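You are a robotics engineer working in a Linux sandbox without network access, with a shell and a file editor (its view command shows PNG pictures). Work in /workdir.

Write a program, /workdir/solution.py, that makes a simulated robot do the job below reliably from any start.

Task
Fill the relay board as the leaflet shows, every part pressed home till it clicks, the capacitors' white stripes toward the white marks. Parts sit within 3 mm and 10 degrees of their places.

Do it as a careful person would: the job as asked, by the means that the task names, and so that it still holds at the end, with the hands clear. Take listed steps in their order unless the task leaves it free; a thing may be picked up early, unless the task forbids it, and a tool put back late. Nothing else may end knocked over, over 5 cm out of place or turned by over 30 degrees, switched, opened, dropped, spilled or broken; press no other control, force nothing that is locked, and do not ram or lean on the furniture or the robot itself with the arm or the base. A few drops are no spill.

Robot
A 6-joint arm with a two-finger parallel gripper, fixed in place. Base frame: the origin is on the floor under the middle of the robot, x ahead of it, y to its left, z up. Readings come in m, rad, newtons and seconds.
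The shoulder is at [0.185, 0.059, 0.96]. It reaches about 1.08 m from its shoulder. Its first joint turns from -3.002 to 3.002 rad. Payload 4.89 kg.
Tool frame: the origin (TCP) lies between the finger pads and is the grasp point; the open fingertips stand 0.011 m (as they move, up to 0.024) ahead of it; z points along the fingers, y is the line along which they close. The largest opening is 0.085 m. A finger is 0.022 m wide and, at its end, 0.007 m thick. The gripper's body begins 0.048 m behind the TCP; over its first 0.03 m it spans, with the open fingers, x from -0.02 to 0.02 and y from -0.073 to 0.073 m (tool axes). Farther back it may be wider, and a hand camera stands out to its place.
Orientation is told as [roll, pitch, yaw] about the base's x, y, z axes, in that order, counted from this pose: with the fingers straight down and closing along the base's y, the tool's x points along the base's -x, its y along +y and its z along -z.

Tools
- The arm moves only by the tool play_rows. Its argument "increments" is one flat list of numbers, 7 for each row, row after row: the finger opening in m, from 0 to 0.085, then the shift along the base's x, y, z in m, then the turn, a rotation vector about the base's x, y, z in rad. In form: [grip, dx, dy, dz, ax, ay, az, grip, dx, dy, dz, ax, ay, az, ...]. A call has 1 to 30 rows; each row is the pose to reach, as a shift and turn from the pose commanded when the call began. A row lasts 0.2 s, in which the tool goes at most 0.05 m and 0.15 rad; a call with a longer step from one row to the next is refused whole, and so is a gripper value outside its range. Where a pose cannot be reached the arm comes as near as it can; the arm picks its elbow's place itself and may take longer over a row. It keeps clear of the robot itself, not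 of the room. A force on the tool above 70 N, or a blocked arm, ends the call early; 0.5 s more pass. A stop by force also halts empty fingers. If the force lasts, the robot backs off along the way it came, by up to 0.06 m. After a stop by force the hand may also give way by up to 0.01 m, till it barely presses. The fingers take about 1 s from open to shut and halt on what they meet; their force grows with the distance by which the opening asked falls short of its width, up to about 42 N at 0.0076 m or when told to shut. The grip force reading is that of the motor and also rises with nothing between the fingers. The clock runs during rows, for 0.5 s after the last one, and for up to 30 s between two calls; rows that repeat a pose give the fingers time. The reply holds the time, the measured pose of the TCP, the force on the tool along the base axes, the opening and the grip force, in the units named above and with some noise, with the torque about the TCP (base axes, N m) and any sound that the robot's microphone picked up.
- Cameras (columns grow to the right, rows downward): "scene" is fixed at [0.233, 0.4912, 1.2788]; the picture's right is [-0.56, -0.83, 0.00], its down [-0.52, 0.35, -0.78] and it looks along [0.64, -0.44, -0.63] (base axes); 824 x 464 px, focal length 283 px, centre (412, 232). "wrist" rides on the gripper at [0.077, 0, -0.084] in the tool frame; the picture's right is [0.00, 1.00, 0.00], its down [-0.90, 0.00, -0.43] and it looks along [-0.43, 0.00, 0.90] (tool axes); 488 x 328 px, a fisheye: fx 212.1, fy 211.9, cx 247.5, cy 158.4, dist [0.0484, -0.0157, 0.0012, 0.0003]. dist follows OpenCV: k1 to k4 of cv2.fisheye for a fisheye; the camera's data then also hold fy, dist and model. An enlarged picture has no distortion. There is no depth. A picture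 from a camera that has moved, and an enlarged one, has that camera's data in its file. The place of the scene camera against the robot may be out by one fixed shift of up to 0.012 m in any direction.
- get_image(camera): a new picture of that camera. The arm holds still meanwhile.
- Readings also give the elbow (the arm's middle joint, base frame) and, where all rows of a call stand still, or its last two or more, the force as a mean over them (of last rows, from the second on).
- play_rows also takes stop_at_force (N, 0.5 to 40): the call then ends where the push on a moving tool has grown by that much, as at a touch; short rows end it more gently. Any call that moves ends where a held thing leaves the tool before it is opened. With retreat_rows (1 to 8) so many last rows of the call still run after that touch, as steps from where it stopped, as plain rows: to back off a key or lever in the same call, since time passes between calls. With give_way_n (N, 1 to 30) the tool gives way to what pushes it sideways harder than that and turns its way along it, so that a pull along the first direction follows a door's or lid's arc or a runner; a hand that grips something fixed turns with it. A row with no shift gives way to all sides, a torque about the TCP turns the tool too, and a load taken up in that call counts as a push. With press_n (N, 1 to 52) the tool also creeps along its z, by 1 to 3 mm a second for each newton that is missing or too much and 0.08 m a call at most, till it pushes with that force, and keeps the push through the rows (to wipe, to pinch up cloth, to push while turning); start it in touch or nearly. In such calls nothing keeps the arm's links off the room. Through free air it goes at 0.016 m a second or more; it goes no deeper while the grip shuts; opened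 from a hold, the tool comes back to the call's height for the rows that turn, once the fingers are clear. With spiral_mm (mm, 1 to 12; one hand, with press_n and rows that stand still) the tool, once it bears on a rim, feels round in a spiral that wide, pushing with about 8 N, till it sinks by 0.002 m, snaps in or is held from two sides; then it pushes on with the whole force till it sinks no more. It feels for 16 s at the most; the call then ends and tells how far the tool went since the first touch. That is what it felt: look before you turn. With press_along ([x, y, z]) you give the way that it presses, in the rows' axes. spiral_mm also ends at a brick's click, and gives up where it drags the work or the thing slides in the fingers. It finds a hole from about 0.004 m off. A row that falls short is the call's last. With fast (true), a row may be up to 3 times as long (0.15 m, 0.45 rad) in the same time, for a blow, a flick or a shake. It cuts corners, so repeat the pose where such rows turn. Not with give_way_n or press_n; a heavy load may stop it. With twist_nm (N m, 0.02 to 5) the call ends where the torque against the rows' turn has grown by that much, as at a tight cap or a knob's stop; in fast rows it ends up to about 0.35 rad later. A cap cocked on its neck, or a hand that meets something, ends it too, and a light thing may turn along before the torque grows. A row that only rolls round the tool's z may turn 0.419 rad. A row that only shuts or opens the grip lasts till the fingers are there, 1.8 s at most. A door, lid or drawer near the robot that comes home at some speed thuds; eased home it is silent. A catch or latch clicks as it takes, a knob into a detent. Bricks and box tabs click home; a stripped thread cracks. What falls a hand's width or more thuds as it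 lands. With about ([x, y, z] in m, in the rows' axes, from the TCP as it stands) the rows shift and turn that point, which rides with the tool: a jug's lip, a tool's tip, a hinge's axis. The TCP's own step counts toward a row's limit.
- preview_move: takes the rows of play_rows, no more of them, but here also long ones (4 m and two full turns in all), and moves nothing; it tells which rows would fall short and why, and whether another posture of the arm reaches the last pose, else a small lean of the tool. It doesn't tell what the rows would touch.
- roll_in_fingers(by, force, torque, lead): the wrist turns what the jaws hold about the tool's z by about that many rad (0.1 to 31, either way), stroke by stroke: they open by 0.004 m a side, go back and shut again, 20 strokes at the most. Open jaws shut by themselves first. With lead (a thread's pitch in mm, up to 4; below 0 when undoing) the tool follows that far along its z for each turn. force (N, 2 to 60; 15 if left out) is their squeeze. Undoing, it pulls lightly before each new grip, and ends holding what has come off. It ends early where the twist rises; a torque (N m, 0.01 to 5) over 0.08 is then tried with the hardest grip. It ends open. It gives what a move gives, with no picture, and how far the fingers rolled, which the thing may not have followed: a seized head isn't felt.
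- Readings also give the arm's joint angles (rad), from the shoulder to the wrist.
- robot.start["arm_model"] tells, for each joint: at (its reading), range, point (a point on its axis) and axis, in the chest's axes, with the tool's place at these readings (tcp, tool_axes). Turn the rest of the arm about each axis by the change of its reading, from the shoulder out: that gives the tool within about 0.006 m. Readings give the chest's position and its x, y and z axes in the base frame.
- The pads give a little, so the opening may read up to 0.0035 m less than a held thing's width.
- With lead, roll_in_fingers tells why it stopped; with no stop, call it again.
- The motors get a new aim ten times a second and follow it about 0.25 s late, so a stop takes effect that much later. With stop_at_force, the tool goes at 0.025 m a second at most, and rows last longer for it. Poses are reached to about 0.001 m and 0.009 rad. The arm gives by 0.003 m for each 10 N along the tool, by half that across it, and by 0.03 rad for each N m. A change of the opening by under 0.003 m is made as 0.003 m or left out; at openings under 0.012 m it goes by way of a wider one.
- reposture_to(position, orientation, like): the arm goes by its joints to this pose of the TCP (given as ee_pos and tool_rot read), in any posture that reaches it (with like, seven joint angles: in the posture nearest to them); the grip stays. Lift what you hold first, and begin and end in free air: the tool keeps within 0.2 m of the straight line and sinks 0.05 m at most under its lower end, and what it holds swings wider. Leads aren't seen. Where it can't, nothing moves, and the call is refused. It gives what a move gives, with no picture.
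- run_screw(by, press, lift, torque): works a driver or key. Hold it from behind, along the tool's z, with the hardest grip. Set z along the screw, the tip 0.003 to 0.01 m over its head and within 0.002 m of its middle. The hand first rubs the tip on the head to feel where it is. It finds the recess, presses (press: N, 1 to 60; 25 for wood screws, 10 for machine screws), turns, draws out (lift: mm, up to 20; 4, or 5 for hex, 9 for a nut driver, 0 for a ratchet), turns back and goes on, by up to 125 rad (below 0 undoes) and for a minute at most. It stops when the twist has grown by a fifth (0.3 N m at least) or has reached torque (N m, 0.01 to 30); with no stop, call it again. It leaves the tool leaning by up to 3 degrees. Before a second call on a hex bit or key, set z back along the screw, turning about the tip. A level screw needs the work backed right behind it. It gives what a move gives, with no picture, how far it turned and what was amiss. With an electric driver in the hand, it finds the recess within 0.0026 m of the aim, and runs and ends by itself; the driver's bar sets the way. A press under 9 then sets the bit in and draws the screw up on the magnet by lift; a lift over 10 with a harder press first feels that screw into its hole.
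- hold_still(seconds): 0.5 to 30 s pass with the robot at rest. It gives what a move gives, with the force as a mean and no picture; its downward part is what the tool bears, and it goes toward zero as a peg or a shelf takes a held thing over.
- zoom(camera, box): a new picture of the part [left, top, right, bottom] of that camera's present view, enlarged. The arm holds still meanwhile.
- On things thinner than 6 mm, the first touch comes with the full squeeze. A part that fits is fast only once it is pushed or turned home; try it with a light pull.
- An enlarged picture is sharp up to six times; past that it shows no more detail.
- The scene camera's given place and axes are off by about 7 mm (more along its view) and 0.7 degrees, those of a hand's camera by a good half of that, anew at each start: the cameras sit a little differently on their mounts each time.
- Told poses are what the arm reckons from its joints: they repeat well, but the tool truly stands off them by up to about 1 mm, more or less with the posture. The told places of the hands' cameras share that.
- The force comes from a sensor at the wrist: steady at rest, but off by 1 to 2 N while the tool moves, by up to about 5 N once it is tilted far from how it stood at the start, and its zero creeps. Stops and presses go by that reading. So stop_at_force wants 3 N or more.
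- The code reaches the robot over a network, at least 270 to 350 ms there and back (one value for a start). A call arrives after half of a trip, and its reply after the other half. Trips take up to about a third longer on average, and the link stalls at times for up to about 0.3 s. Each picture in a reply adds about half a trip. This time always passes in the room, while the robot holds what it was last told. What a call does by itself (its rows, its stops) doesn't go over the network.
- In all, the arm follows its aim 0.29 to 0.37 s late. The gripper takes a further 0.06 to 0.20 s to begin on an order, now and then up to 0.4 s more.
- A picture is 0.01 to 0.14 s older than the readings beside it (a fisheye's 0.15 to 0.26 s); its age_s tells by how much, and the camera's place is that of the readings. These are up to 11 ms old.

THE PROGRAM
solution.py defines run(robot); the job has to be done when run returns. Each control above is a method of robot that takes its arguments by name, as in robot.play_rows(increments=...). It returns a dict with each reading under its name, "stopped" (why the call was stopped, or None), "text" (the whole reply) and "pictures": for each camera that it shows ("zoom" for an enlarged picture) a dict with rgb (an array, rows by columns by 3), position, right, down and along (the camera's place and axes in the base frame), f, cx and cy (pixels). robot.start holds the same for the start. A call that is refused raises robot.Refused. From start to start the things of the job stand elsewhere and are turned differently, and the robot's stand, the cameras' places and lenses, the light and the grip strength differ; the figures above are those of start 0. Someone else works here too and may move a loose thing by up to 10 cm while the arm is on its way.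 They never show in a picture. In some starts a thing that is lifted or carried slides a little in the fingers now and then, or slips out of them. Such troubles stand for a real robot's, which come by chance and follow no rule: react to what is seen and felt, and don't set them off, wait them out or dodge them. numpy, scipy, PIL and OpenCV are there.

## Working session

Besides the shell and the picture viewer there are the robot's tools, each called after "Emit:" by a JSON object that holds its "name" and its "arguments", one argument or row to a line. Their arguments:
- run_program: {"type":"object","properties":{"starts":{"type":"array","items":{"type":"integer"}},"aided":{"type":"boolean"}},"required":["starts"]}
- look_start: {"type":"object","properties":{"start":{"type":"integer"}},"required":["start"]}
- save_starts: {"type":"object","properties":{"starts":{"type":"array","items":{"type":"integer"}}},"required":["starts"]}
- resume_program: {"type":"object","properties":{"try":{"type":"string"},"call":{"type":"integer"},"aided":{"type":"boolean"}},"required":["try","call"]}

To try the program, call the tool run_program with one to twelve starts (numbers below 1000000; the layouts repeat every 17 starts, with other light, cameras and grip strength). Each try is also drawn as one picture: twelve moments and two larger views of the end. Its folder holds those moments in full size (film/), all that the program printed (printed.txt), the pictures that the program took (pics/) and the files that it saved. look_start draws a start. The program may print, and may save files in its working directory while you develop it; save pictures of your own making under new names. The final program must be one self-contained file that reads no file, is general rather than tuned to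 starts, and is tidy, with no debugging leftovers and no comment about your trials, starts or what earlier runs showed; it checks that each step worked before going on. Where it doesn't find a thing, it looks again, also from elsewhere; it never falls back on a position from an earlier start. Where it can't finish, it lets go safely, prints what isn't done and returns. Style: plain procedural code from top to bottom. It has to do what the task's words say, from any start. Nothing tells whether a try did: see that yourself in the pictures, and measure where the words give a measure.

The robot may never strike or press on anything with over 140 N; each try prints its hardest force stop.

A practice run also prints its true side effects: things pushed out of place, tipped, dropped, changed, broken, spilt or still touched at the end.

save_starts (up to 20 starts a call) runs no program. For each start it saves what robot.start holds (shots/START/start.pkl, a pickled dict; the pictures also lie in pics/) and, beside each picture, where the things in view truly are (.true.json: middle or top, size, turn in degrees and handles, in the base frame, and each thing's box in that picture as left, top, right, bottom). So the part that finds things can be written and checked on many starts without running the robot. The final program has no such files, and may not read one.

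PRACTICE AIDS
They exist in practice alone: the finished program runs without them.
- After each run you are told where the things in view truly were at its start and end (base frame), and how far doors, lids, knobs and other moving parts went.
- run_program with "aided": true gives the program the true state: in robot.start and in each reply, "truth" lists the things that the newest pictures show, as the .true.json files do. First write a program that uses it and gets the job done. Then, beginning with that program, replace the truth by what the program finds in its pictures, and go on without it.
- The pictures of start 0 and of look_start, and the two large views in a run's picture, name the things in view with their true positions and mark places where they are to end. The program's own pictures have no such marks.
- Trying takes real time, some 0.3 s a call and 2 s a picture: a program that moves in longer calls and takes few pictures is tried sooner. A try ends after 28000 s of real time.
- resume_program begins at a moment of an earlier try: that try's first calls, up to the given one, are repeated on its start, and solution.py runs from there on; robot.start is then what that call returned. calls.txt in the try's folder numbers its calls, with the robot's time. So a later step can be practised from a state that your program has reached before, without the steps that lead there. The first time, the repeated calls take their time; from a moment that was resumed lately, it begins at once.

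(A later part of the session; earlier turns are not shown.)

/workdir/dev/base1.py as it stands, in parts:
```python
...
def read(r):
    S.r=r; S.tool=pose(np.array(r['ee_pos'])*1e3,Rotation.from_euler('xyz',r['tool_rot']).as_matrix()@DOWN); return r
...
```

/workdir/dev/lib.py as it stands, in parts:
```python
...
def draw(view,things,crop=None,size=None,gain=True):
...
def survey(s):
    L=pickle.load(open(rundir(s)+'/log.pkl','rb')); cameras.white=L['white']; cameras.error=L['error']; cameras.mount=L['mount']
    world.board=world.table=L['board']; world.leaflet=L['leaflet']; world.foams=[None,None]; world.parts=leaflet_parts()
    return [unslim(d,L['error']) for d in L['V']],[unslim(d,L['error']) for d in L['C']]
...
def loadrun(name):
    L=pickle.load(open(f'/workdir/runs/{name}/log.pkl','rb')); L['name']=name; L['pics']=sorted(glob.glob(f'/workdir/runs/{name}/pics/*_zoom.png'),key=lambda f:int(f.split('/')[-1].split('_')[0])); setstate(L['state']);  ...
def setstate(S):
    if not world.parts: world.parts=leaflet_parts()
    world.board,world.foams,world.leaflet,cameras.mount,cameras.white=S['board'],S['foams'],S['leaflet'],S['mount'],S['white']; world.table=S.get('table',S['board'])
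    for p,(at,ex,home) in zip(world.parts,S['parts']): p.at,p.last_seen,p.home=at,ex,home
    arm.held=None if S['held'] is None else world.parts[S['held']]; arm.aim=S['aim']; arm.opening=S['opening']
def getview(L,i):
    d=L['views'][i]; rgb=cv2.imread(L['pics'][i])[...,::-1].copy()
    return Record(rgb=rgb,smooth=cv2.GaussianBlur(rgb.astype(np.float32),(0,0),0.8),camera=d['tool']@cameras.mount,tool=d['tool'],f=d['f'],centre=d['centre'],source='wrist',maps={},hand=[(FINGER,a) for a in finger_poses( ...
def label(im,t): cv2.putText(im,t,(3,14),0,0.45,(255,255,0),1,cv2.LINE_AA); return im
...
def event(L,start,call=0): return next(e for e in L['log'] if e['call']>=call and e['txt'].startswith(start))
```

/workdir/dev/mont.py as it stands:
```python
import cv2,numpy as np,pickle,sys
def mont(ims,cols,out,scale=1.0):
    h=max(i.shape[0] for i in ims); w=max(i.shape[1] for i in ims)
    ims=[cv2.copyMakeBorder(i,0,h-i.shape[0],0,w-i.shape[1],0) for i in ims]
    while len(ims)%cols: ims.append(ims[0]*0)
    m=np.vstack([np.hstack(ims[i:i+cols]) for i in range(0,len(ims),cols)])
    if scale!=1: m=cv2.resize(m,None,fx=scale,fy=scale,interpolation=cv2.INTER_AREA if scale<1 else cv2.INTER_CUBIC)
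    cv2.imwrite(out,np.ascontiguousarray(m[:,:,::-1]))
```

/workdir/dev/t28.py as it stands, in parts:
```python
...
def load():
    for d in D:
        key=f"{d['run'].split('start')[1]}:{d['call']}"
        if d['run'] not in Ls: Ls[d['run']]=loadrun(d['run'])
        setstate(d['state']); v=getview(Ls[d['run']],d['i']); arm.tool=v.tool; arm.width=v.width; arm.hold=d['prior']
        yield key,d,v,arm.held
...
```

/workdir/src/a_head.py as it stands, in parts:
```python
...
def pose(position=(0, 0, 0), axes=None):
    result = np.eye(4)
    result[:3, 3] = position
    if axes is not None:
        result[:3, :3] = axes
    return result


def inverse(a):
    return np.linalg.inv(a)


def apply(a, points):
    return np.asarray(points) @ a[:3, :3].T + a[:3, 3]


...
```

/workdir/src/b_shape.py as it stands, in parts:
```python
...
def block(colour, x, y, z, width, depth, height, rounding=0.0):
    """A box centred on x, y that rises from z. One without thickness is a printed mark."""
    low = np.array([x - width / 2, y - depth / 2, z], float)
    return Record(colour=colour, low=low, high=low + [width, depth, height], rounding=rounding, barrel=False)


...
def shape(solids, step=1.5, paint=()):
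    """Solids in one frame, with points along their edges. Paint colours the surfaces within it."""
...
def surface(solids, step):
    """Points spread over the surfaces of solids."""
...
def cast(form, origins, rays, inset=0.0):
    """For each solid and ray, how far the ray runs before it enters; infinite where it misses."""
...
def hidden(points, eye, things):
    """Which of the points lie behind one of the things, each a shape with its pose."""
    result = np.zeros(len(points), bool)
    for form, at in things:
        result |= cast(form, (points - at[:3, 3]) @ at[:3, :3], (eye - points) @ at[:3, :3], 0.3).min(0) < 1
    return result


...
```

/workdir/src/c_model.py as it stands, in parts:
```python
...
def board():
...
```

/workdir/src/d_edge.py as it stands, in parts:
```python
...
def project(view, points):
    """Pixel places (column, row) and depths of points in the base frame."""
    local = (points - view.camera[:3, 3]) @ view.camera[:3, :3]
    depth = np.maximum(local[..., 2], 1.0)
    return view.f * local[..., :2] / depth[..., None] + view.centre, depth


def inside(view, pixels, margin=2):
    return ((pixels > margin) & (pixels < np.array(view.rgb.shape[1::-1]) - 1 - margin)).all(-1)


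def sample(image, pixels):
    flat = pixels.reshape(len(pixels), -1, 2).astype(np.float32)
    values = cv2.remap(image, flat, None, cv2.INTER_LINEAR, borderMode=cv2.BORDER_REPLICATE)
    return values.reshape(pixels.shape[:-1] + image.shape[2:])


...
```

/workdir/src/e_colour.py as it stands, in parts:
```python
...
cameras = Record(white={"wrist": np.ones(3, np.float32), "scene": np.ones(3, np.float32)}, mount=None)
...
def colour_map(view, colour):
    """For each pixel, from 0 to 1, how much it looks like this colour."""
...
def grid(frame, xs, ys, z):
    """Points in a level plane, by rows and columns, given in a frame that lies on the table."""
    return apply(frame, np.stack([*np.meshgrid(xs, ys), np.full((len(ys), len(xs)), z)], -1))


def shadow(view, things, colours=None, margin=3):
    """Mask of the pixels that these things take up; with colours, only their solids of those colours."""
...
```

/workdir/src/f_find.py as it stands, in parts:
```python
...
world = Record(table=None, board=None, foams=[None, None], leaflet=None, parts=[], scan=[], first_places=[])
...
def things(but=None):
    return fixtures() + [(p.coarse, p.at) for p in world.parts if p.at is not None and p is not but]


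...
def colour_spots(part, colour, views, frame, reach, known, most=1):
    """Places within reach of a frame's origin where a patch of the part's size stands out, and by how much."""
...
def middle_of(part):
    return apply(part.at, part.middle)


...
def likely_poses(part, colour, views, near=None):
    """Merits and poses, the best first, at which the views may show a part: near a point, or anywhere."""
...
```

```bash
cd /workdir; export OMP_NUM_THREADS=1 OPENBLAS_NUM_THREADS=1; cat > dev/t50.py <<'EOF'
exec(open('dev/lib.py').read())
ims=[]
for s in range(17):
    V,C=survey(s); xs=np.arange(-680,680,2.6); ys=np.arange(600,180,-2.6); P=grid(world.table,xs,ys,0)
    best=np.zeros((*P.shape[:2],3)); w=np.zeros(P.shape[:2])
    for v in V:
        px,d=project(v,P); ok=inside(v,px)&(sample(shadow(v,v.hand),px)==0); q=ok/(1+np.linalg.norm(px-v.centre,axis=-1))
        c=sample(v.smooth,px); m=q>w; best[m]=c[m]; w=np.maximum(w,q)
    im=np.ascontiguousarray(np.clip(best*1.2,0,255).astype(np.uint8))
    for y in (300,400,500): r=int((600-y)/2.6); im[r,::6]=(0,255,255)
    for x in (-600,-400,400,600): c=int((x+680)/2.6); im[::6,c]=(0,255,255)
    ims.append(label(im,f'{s} board {world.board[0,3]:.0f},{world.board[1,3]:.0f}'))
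ims.append(ims[0]*0)
cv2.imwrite('v/a.png',np.vstack([np.hstack(ims[k:k+3]) for k in range(0,18,3)])[...,::-1])
EOF
python3 dev/t50.py
```

```text
(no output)
```

View /workdir/v/a.png

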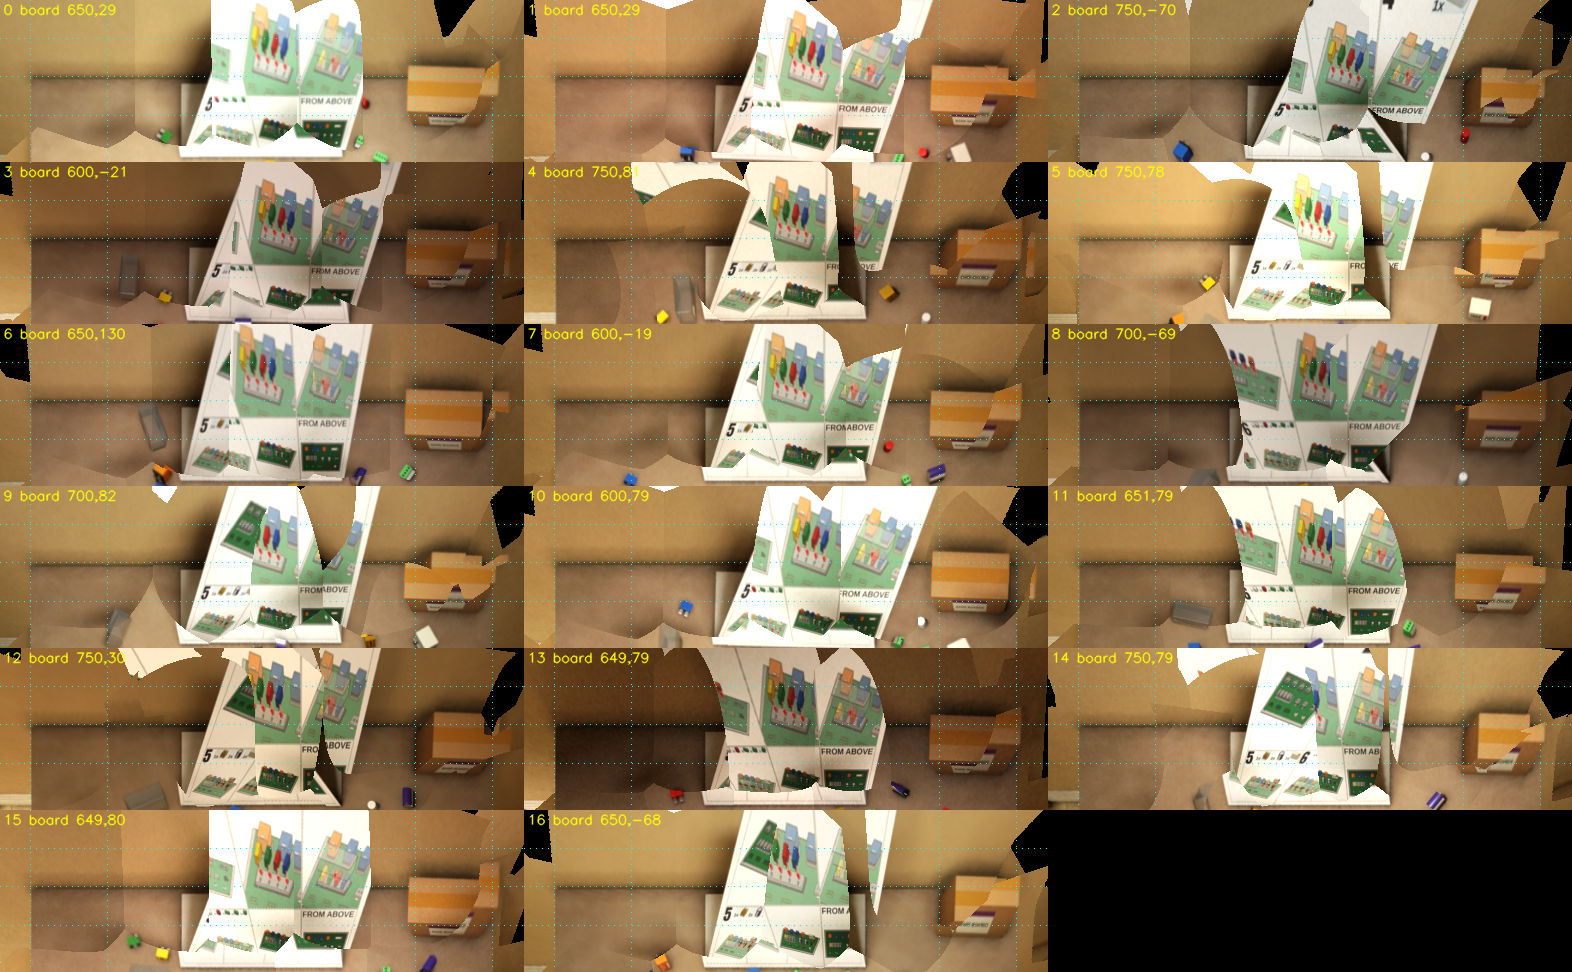

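```bash
cd /workdir; export OMP_NUM_THREADS=1 OPENBLAS_NUM_THREADS=1; cat > dev/t51.py <<'EOF'
exec(open('dev/lib.py').read())
ims=[]
box=shape([block("orange",480,335,0,160,110,70)],4)
tab=shape([block("orange",0,100,-20,1200,600,20)],8)
for s in (0,3,6,10):
    V,C=survey(s)
    for v in (V[0],V[4],V[8],V[9]): ims.append(cv2.resize(draw(v,[(box,world.table),(tab,world.table)]),(400,400)))
cv2.imwrite('v/a.png',np.vstack([np.hstack(ims[k:k+4]) for k in range(0,12,4)])[...,::-1])
EOF
python3 dev/t51.py
```

```text
(no output)
```

View /workdir/v/a.png

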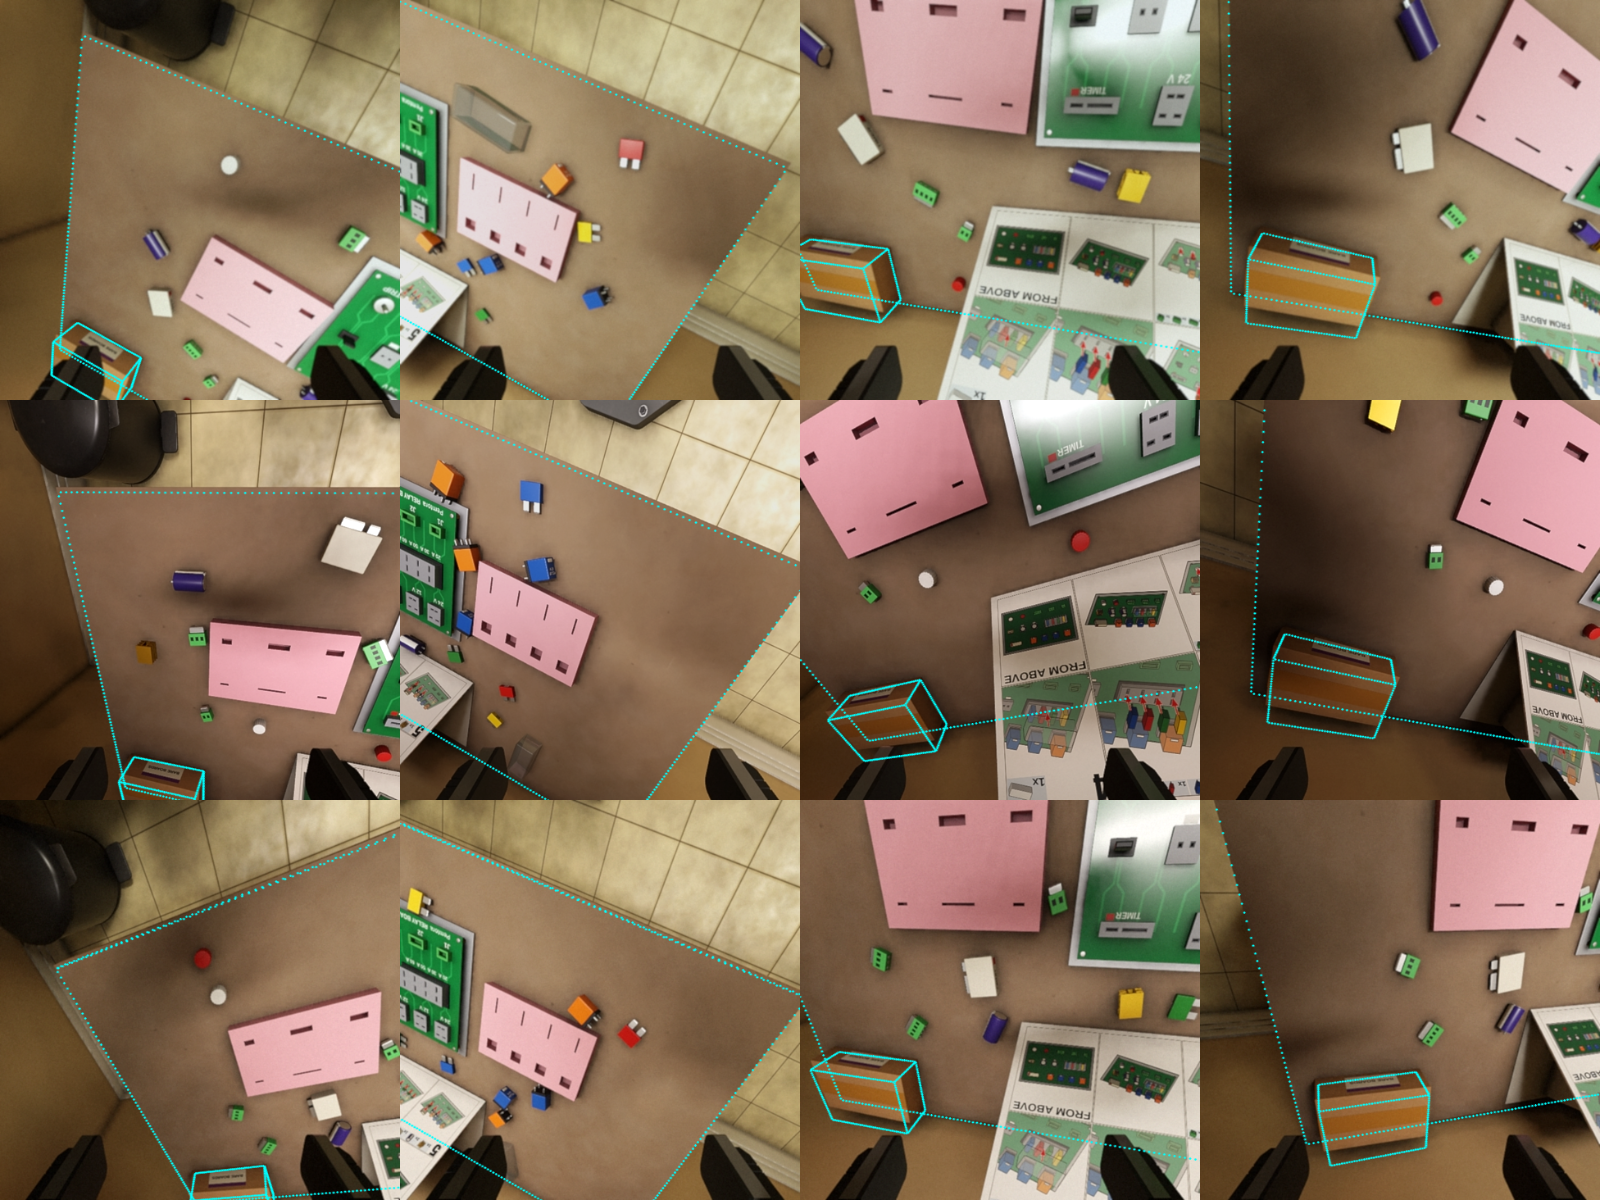

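```bash
cd /workdir; export OMP_NUM_THREADS=1 OPENBLAS_NUM_THREADS=1; cat > dev/t52.py <<'EOF'
exec(open('dev/lib.py').read())
ims=[]
for s in range(17):
    V,C=survey(s); xs=np.arange(500,1500,4); ys=np.arange(600,-700,-4); P=grid(world.table,xs,ys,-740)
    best=np.zeros((*P.shape[:2],3)); w=np.zeros(P.shape[:2])
    for v in V:
        px,d=project(v,P); ok=inside(v,px)&(sample(shadow(v,v.hand),px)==0)
        e=apply(inverse(world.table),v.camera[:3,3]); Q=apply(inverse(world.table),P); t=e[2]/(e[2]+740); H=e+(Q-e)*t
        ok&=~((abs(H[...,0])<600)&(H[...,1]>-200))
        q=ok*(2000+e[0])
        c=sample(v.smooth,px); m=q>w; best[m]=c[m]; w=np.maximum(w,q)
    im=np.ascontiguousarray(np.clip(best*1.4,0,255).astype(np.uint8))
    for y in (-200,400): r=int((600-y)/4); im[r,::6]=(0,255,255)
    for x in (600,800,1000,1200): c=int((x-500)/4); im[::6,c]=(0,255,255)
    ims.append(label(im,f'{s} {world.board[0,3]:.0f},{world.board[1,3]:.0f}'))
ims.append(ims[0]*0)
cv2.imwrite('v/a.png',np.vstack([np.hstack(ims[k:k+6]) for k in range(0,18,6)])[...,::-1])
EOF
python3 dev/t52.py
```

```text
(no output)
```

View /workdir/v/a.png

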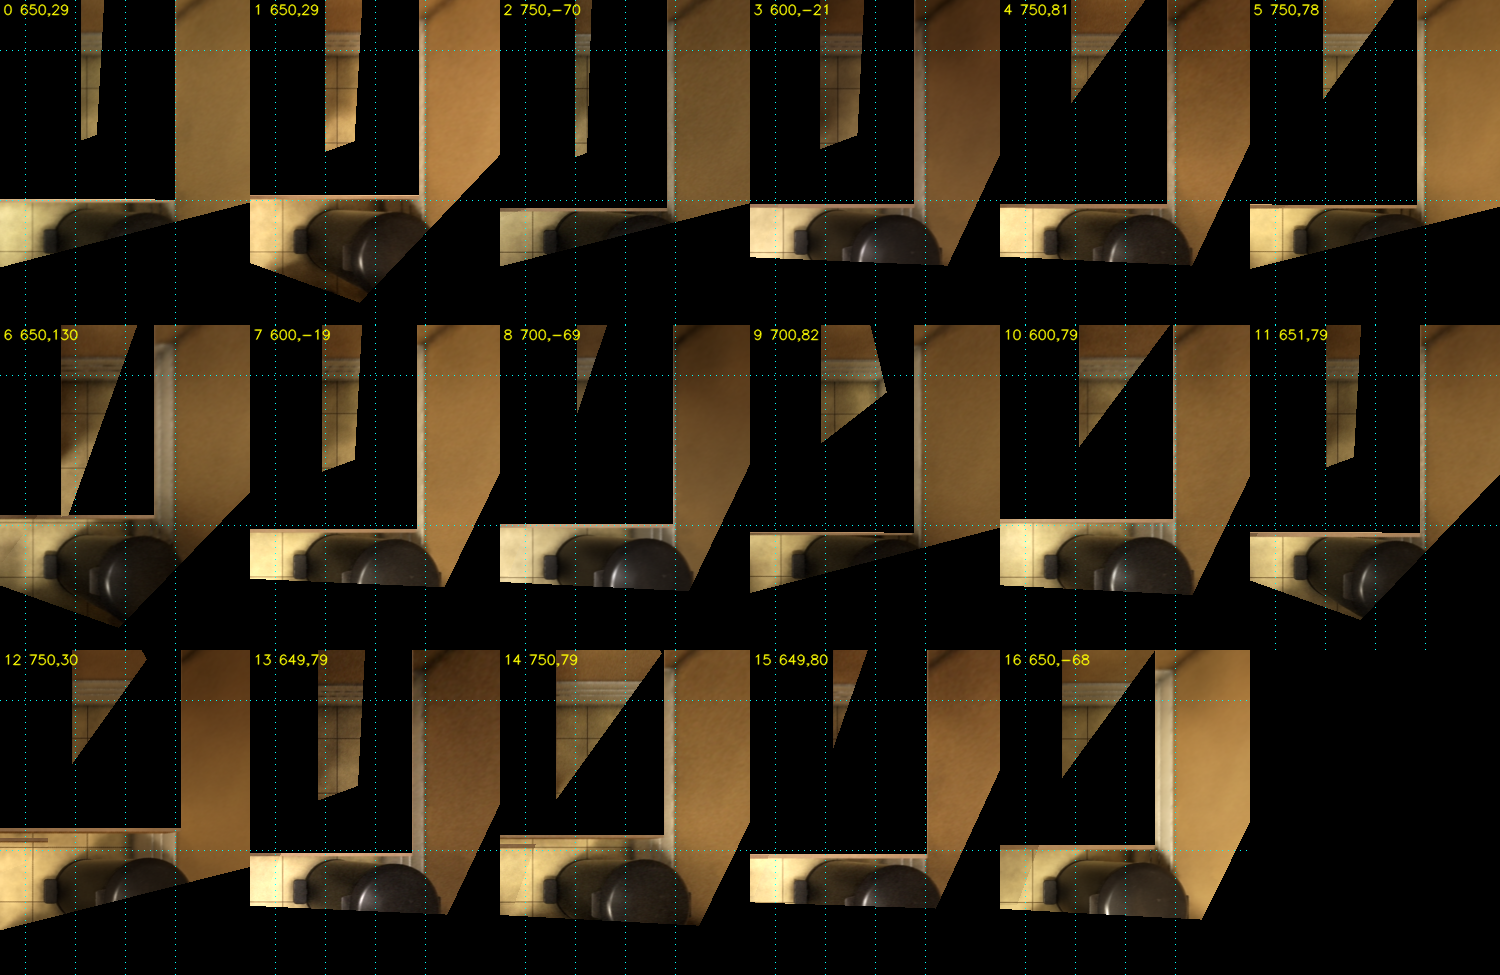

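```bash
cd /workdir; export OMP_NUM_THREADS=1 OPENBLAS_NUM_THREADS=1; cat > dev/t53.py <<'EOF'
exec(open('dev/lib.py').read())
L=loadrun(sys.argv[1]); col=sys.argv[2]; e=event(L,'survey'); setstate(e['state'])
V=[getview(L,i) for i in range(10)]
print(cameras.white)
for p in world.parts: print(p.name, None if p.at is None else apply(inverse(world.table),middle_of(p)).round(0),end='; ')
for p in world.parts: p.at=None
part=next(p for p in world.parts if p.colour==col)
print([(apply(inverse(world.table),s).round(0),round(float(c),2)) for s,c in colour_spots(part,col,V,world.table@pose([0,125,0]),(560,325),things(),8)])
print([(round(m,2),apply(inverse(world.table)@a,part.middle).round(0)) for m,a in likely_poses(part,col,V)])
I=[int(a) for a in sys.argv[3:]]
ims=[cv2.resize(V[i].rgb,(400,400)) for i in I]; ms=[cv2.resize(np.repeat((colour_map(V[i],col)*255).astype(np.uint8)[...,None],3,2),(400,400)) for i in I]
cv2.imwrite('v/a.png',np.vstack([np.hstack(ims),np.hstack(ms)])[...,::-1])
EOF
python3 dev/t53.py 020_start20 orange 0 2 3 4
```

```text
{'wrist': array([1.01, 0.99, 0.95], dtype=float32), 'scene': array([1., 1., 1.], dtype=float32)}
orange relay [494.   7.  10.]; blue relay [-287.  -77.   12.]; blue relay [-175.   58.   13.]; orange relay None; yellow fuse [-253.  243.    5.]; green fuse [-147.  145.    6.]; red fuse [-267.  159.    6.]; blue fuse [-249. -160.    7.]; fuse cover [-341.  292.   17.]; heat sink [-173.  -42.   12.]; capacitor [ 419. -103.   11.]; capacitor [-52. 166.  13.]; timer [ 232. -149.    8.]; red knob [102. 141.   7.]; white knob [299. 125.  10.]; 2-way plug [393. 120.   8.]; 3-way plug [408. -23.   8.]; 4-way plug [171. -26.   9.]; [(array([492.,   3.,   0.]), 0.48), (array([399., 357.,   0.]), 0.42), (array([444., 357.,   0.]), 0.37), (array([468.,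 357.,   0.]), 0.33), (array([-135., -132.,   -0.]), 0.32), (array([492., 357.,  -0.]), 0.25), (array([-174.,  -48.,    0.]), 0.22), (array([558., 351.,   0.]), 0.21)]
[(np.float64(0.92), array([494.,   7.,  10.])), (np.float64(0.5), array([-127., -130.,    9.])), (np.float64(0.43), array([400., 359.,   8.])), (np.float64(0.33), array([443., 356.,  11.])), (np.float64(0.28), array([467., 356.,  11.]))]
```

View /workdir/v/a.png

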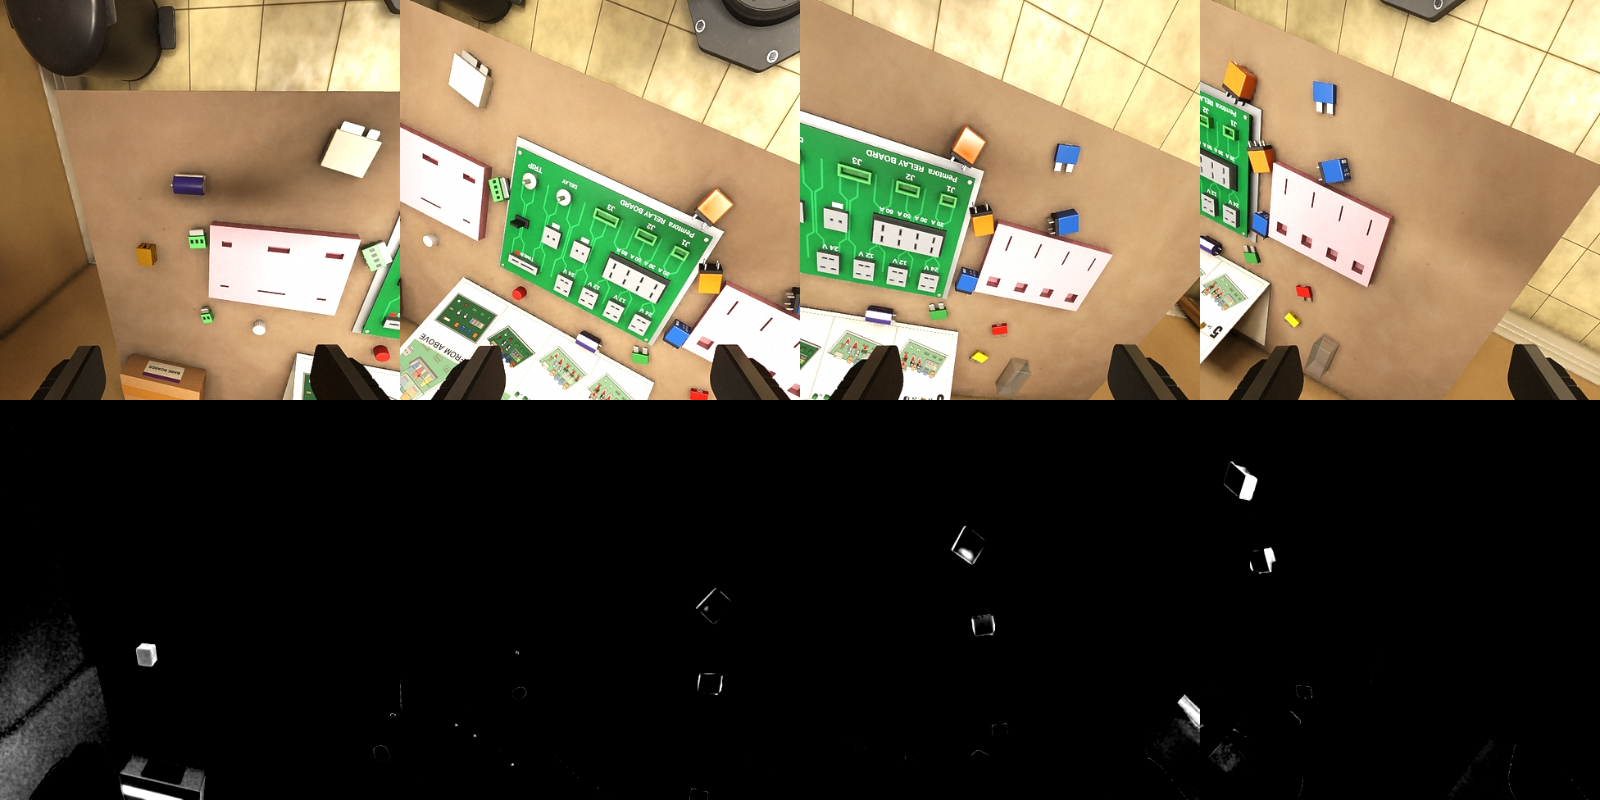

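```bash
cd /workdir; export OMP_NUM_THREADS=1 OPENBLAS_NUM_THREADS=1; cat > dev/t54.py <<'EOF'
exec(open('dev/lib.py').read())
# body colours of every part in scan views and close views, from the first good examine of each
out=[]
for name in [f'016_start{s}' for s in (0,4,9,10,12)]+[f'019_start{s}' for s in (5,6,26,7,8,11,13)]+[f'020_start{s}' for s in (16,14,15,18,19,34,20)]:
    L=loadrun(name); done=set(); S=[getview(L,i) for i in range(10)]
    for e in L['log']:
        if not e['txt'].startswith('examine') or float(e['txt'].split()[-1])<0.55: continue
        setstate(e['state']); k=[i for i,p in enumerate(world.parts) if p.at is not None and np.allclose(p.at,e['at'])]
        if not k or k[0] in done: continue
        done.add(k[0]); p=world.parts[k[0]]; f=p.form
        P=surface([s for s in f.solids if s.colour==p.colour],2); P=p.middle+(P-p.middle)*0.999
        for kind,views in (('scan',S),('close',[getview(L,e['nviews']-1),getview(L,e['nviews']-2)])):
            for v in views:
                if not inside(v,project(v,middle_of(p))[0],20): continue
                c,d=project(v,middle_of(p)); h=int(f.radius*v.f/d); px=np.stack(np.meshgrid(*[np.linspace(-h,h,30)]*2),-1).reshape(-1,2)+c
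                rays=np.c_[(px-v.centre)/v.f,np.ones(len(px))]@v.camera[:3,:3].T; b=inverse(p.at); eye=v.camera[:3,3]
                far=cast(f,apply(b,eye),rays@b[:3,:3].T); inn=cast(f,apply(b,eye),rays@b[:3,:3].T,0.9 if 'sink' in p.name else 2)
                first=far.argmin(0); ok=np.isfinite(inn.min(0))&np.array([s.colour==p.colour for s in f.solids])[first]&inside(v,px)
                pts=eye+np.where(ok,far.min(0),1)[:,None]*rays; ok&=~hidden(pts,eye,[*v.hand,*things(but=p)])
                if ok.sum()>20: out.append((name,p.colour,p.name,kind,sample(v.smooth,px[ok][None])[0],cameras.white['wrist'].copy()))
pickle.dump(out,open('dev/colours.pkl','wb'))
import matplotlib
EOF
python3 dev/t54.py 2>&1 | tail -2; cat > dev/t55.py <<'EOF'
exec(open('dev/lib.py').read())
out=pickle.load(open('dev/colours.pkl','rb'))
def mk(c,w):
    cameras.white['wrist']=w; return Record(smooth=c[None].astype(np.float32),source='wrist',maps={})
if __name__=='__main__':
  for col in ('orange','gold','yellow','red','blue','green','purple','cream','white','clear'):
    for kind in ('scan','close'):
        R={}
        for n,c,pn,k,C,w in out:
            if c==col and k==kind: R.setdefault(n,[]).append(colour_map(mk(C,w),col).mean())
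        m=np.array([np.mean(v) for v in R.values()]); print(col,kind,np.sort(m)[[0,1,2,len(m)//2]],list(R)[m.argmin()],end=' | ')
    print()
  ims=[]
  for col in ('orange','gold','yellow','red'):
    im=np.zeros((520,800,3),np.uint8)
    for n,c,pn,k,C,w in out:
        if c==col:
            v=mk(C[::5],w); colour_map(v,col); h=(v.maps['hue'][0]-250)%360; s=v.maps['saturation'][0]
            for a,b,l,q in zip(h,s,C[::5].max(1),C[::5]):
                cv2.circle(im,(int(a*4),int(519-l*2)),1,tuple(int(x) for x in q),-1); cv2.circle(im,(400+int(a*4),int(519-b*600)),1,tuple(int(x) for x in q),-1)
    for a in range(0,800,40): im[::8,a]=200
    for b in range(0,520,60): im[519-b,400::8]=200
    ims.append(label(im,col+' hue 250..350 vs level | vs sat'))
  cv2.imwrite('v/a.png',np.vstack([np.hstack(ims[:2]),np.hstack(ims[2:])])[...,::-1])
EOF
python3 dev/t55.py
```

```text
    import matplotlib
ModuleNotFoundError: No module named 'matplotlib'
orange scan [0.22 0.7  0.79 0.95] 020_start20 | orange close [0.43 0.76 0.78 0.89] 020_start20 | 
gold scan [0.43 0.44 0.62 0.76] 019_start26 | gold close [0.41 0.41 0.45 0.62] 016_start4 | 
yellow scan [0.66 0.77 0.85 0.96] 016_start9 | yellow close [0.7  0.83 0.84 0.88] 020_start15 | 
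red scan [0.23 0.74 0.85 0.99] 019_start26 | red close [0.8  0.97 0.97 0.98] 020_start16 | 
blue scan [0.88 0.88 0.89 0.96] 020_start20 | blue close [0.89 0.9  0.9  0.92] 019_start13 | 
green scan [0.87 0.88 0.89 0.94] 016_start0 | green close [0.76 0.77 0.77 0.79] 019_start6 | 
purple scan [0.58 0.6  0.64 0.77] 016_start9 | purple close [0.55 0.58 0.59 0.71] 016_start10 | 
cream scan [0.57 0.83 0.85 0.89] 019_start26 | cream close [0.54 0.56 0.57 0.71] 019_start26 | 
white scan [0.74 0.77 0.79 0.87] 020_start18 | white close [0.31 0.37 0.54 0.61] 020_start18 | 
clear scan [0.68 0.71 0.74 0.84] 019_start26 | clear close [0.65 0.65 0.73 0.8 ] 019_start26 | 
```

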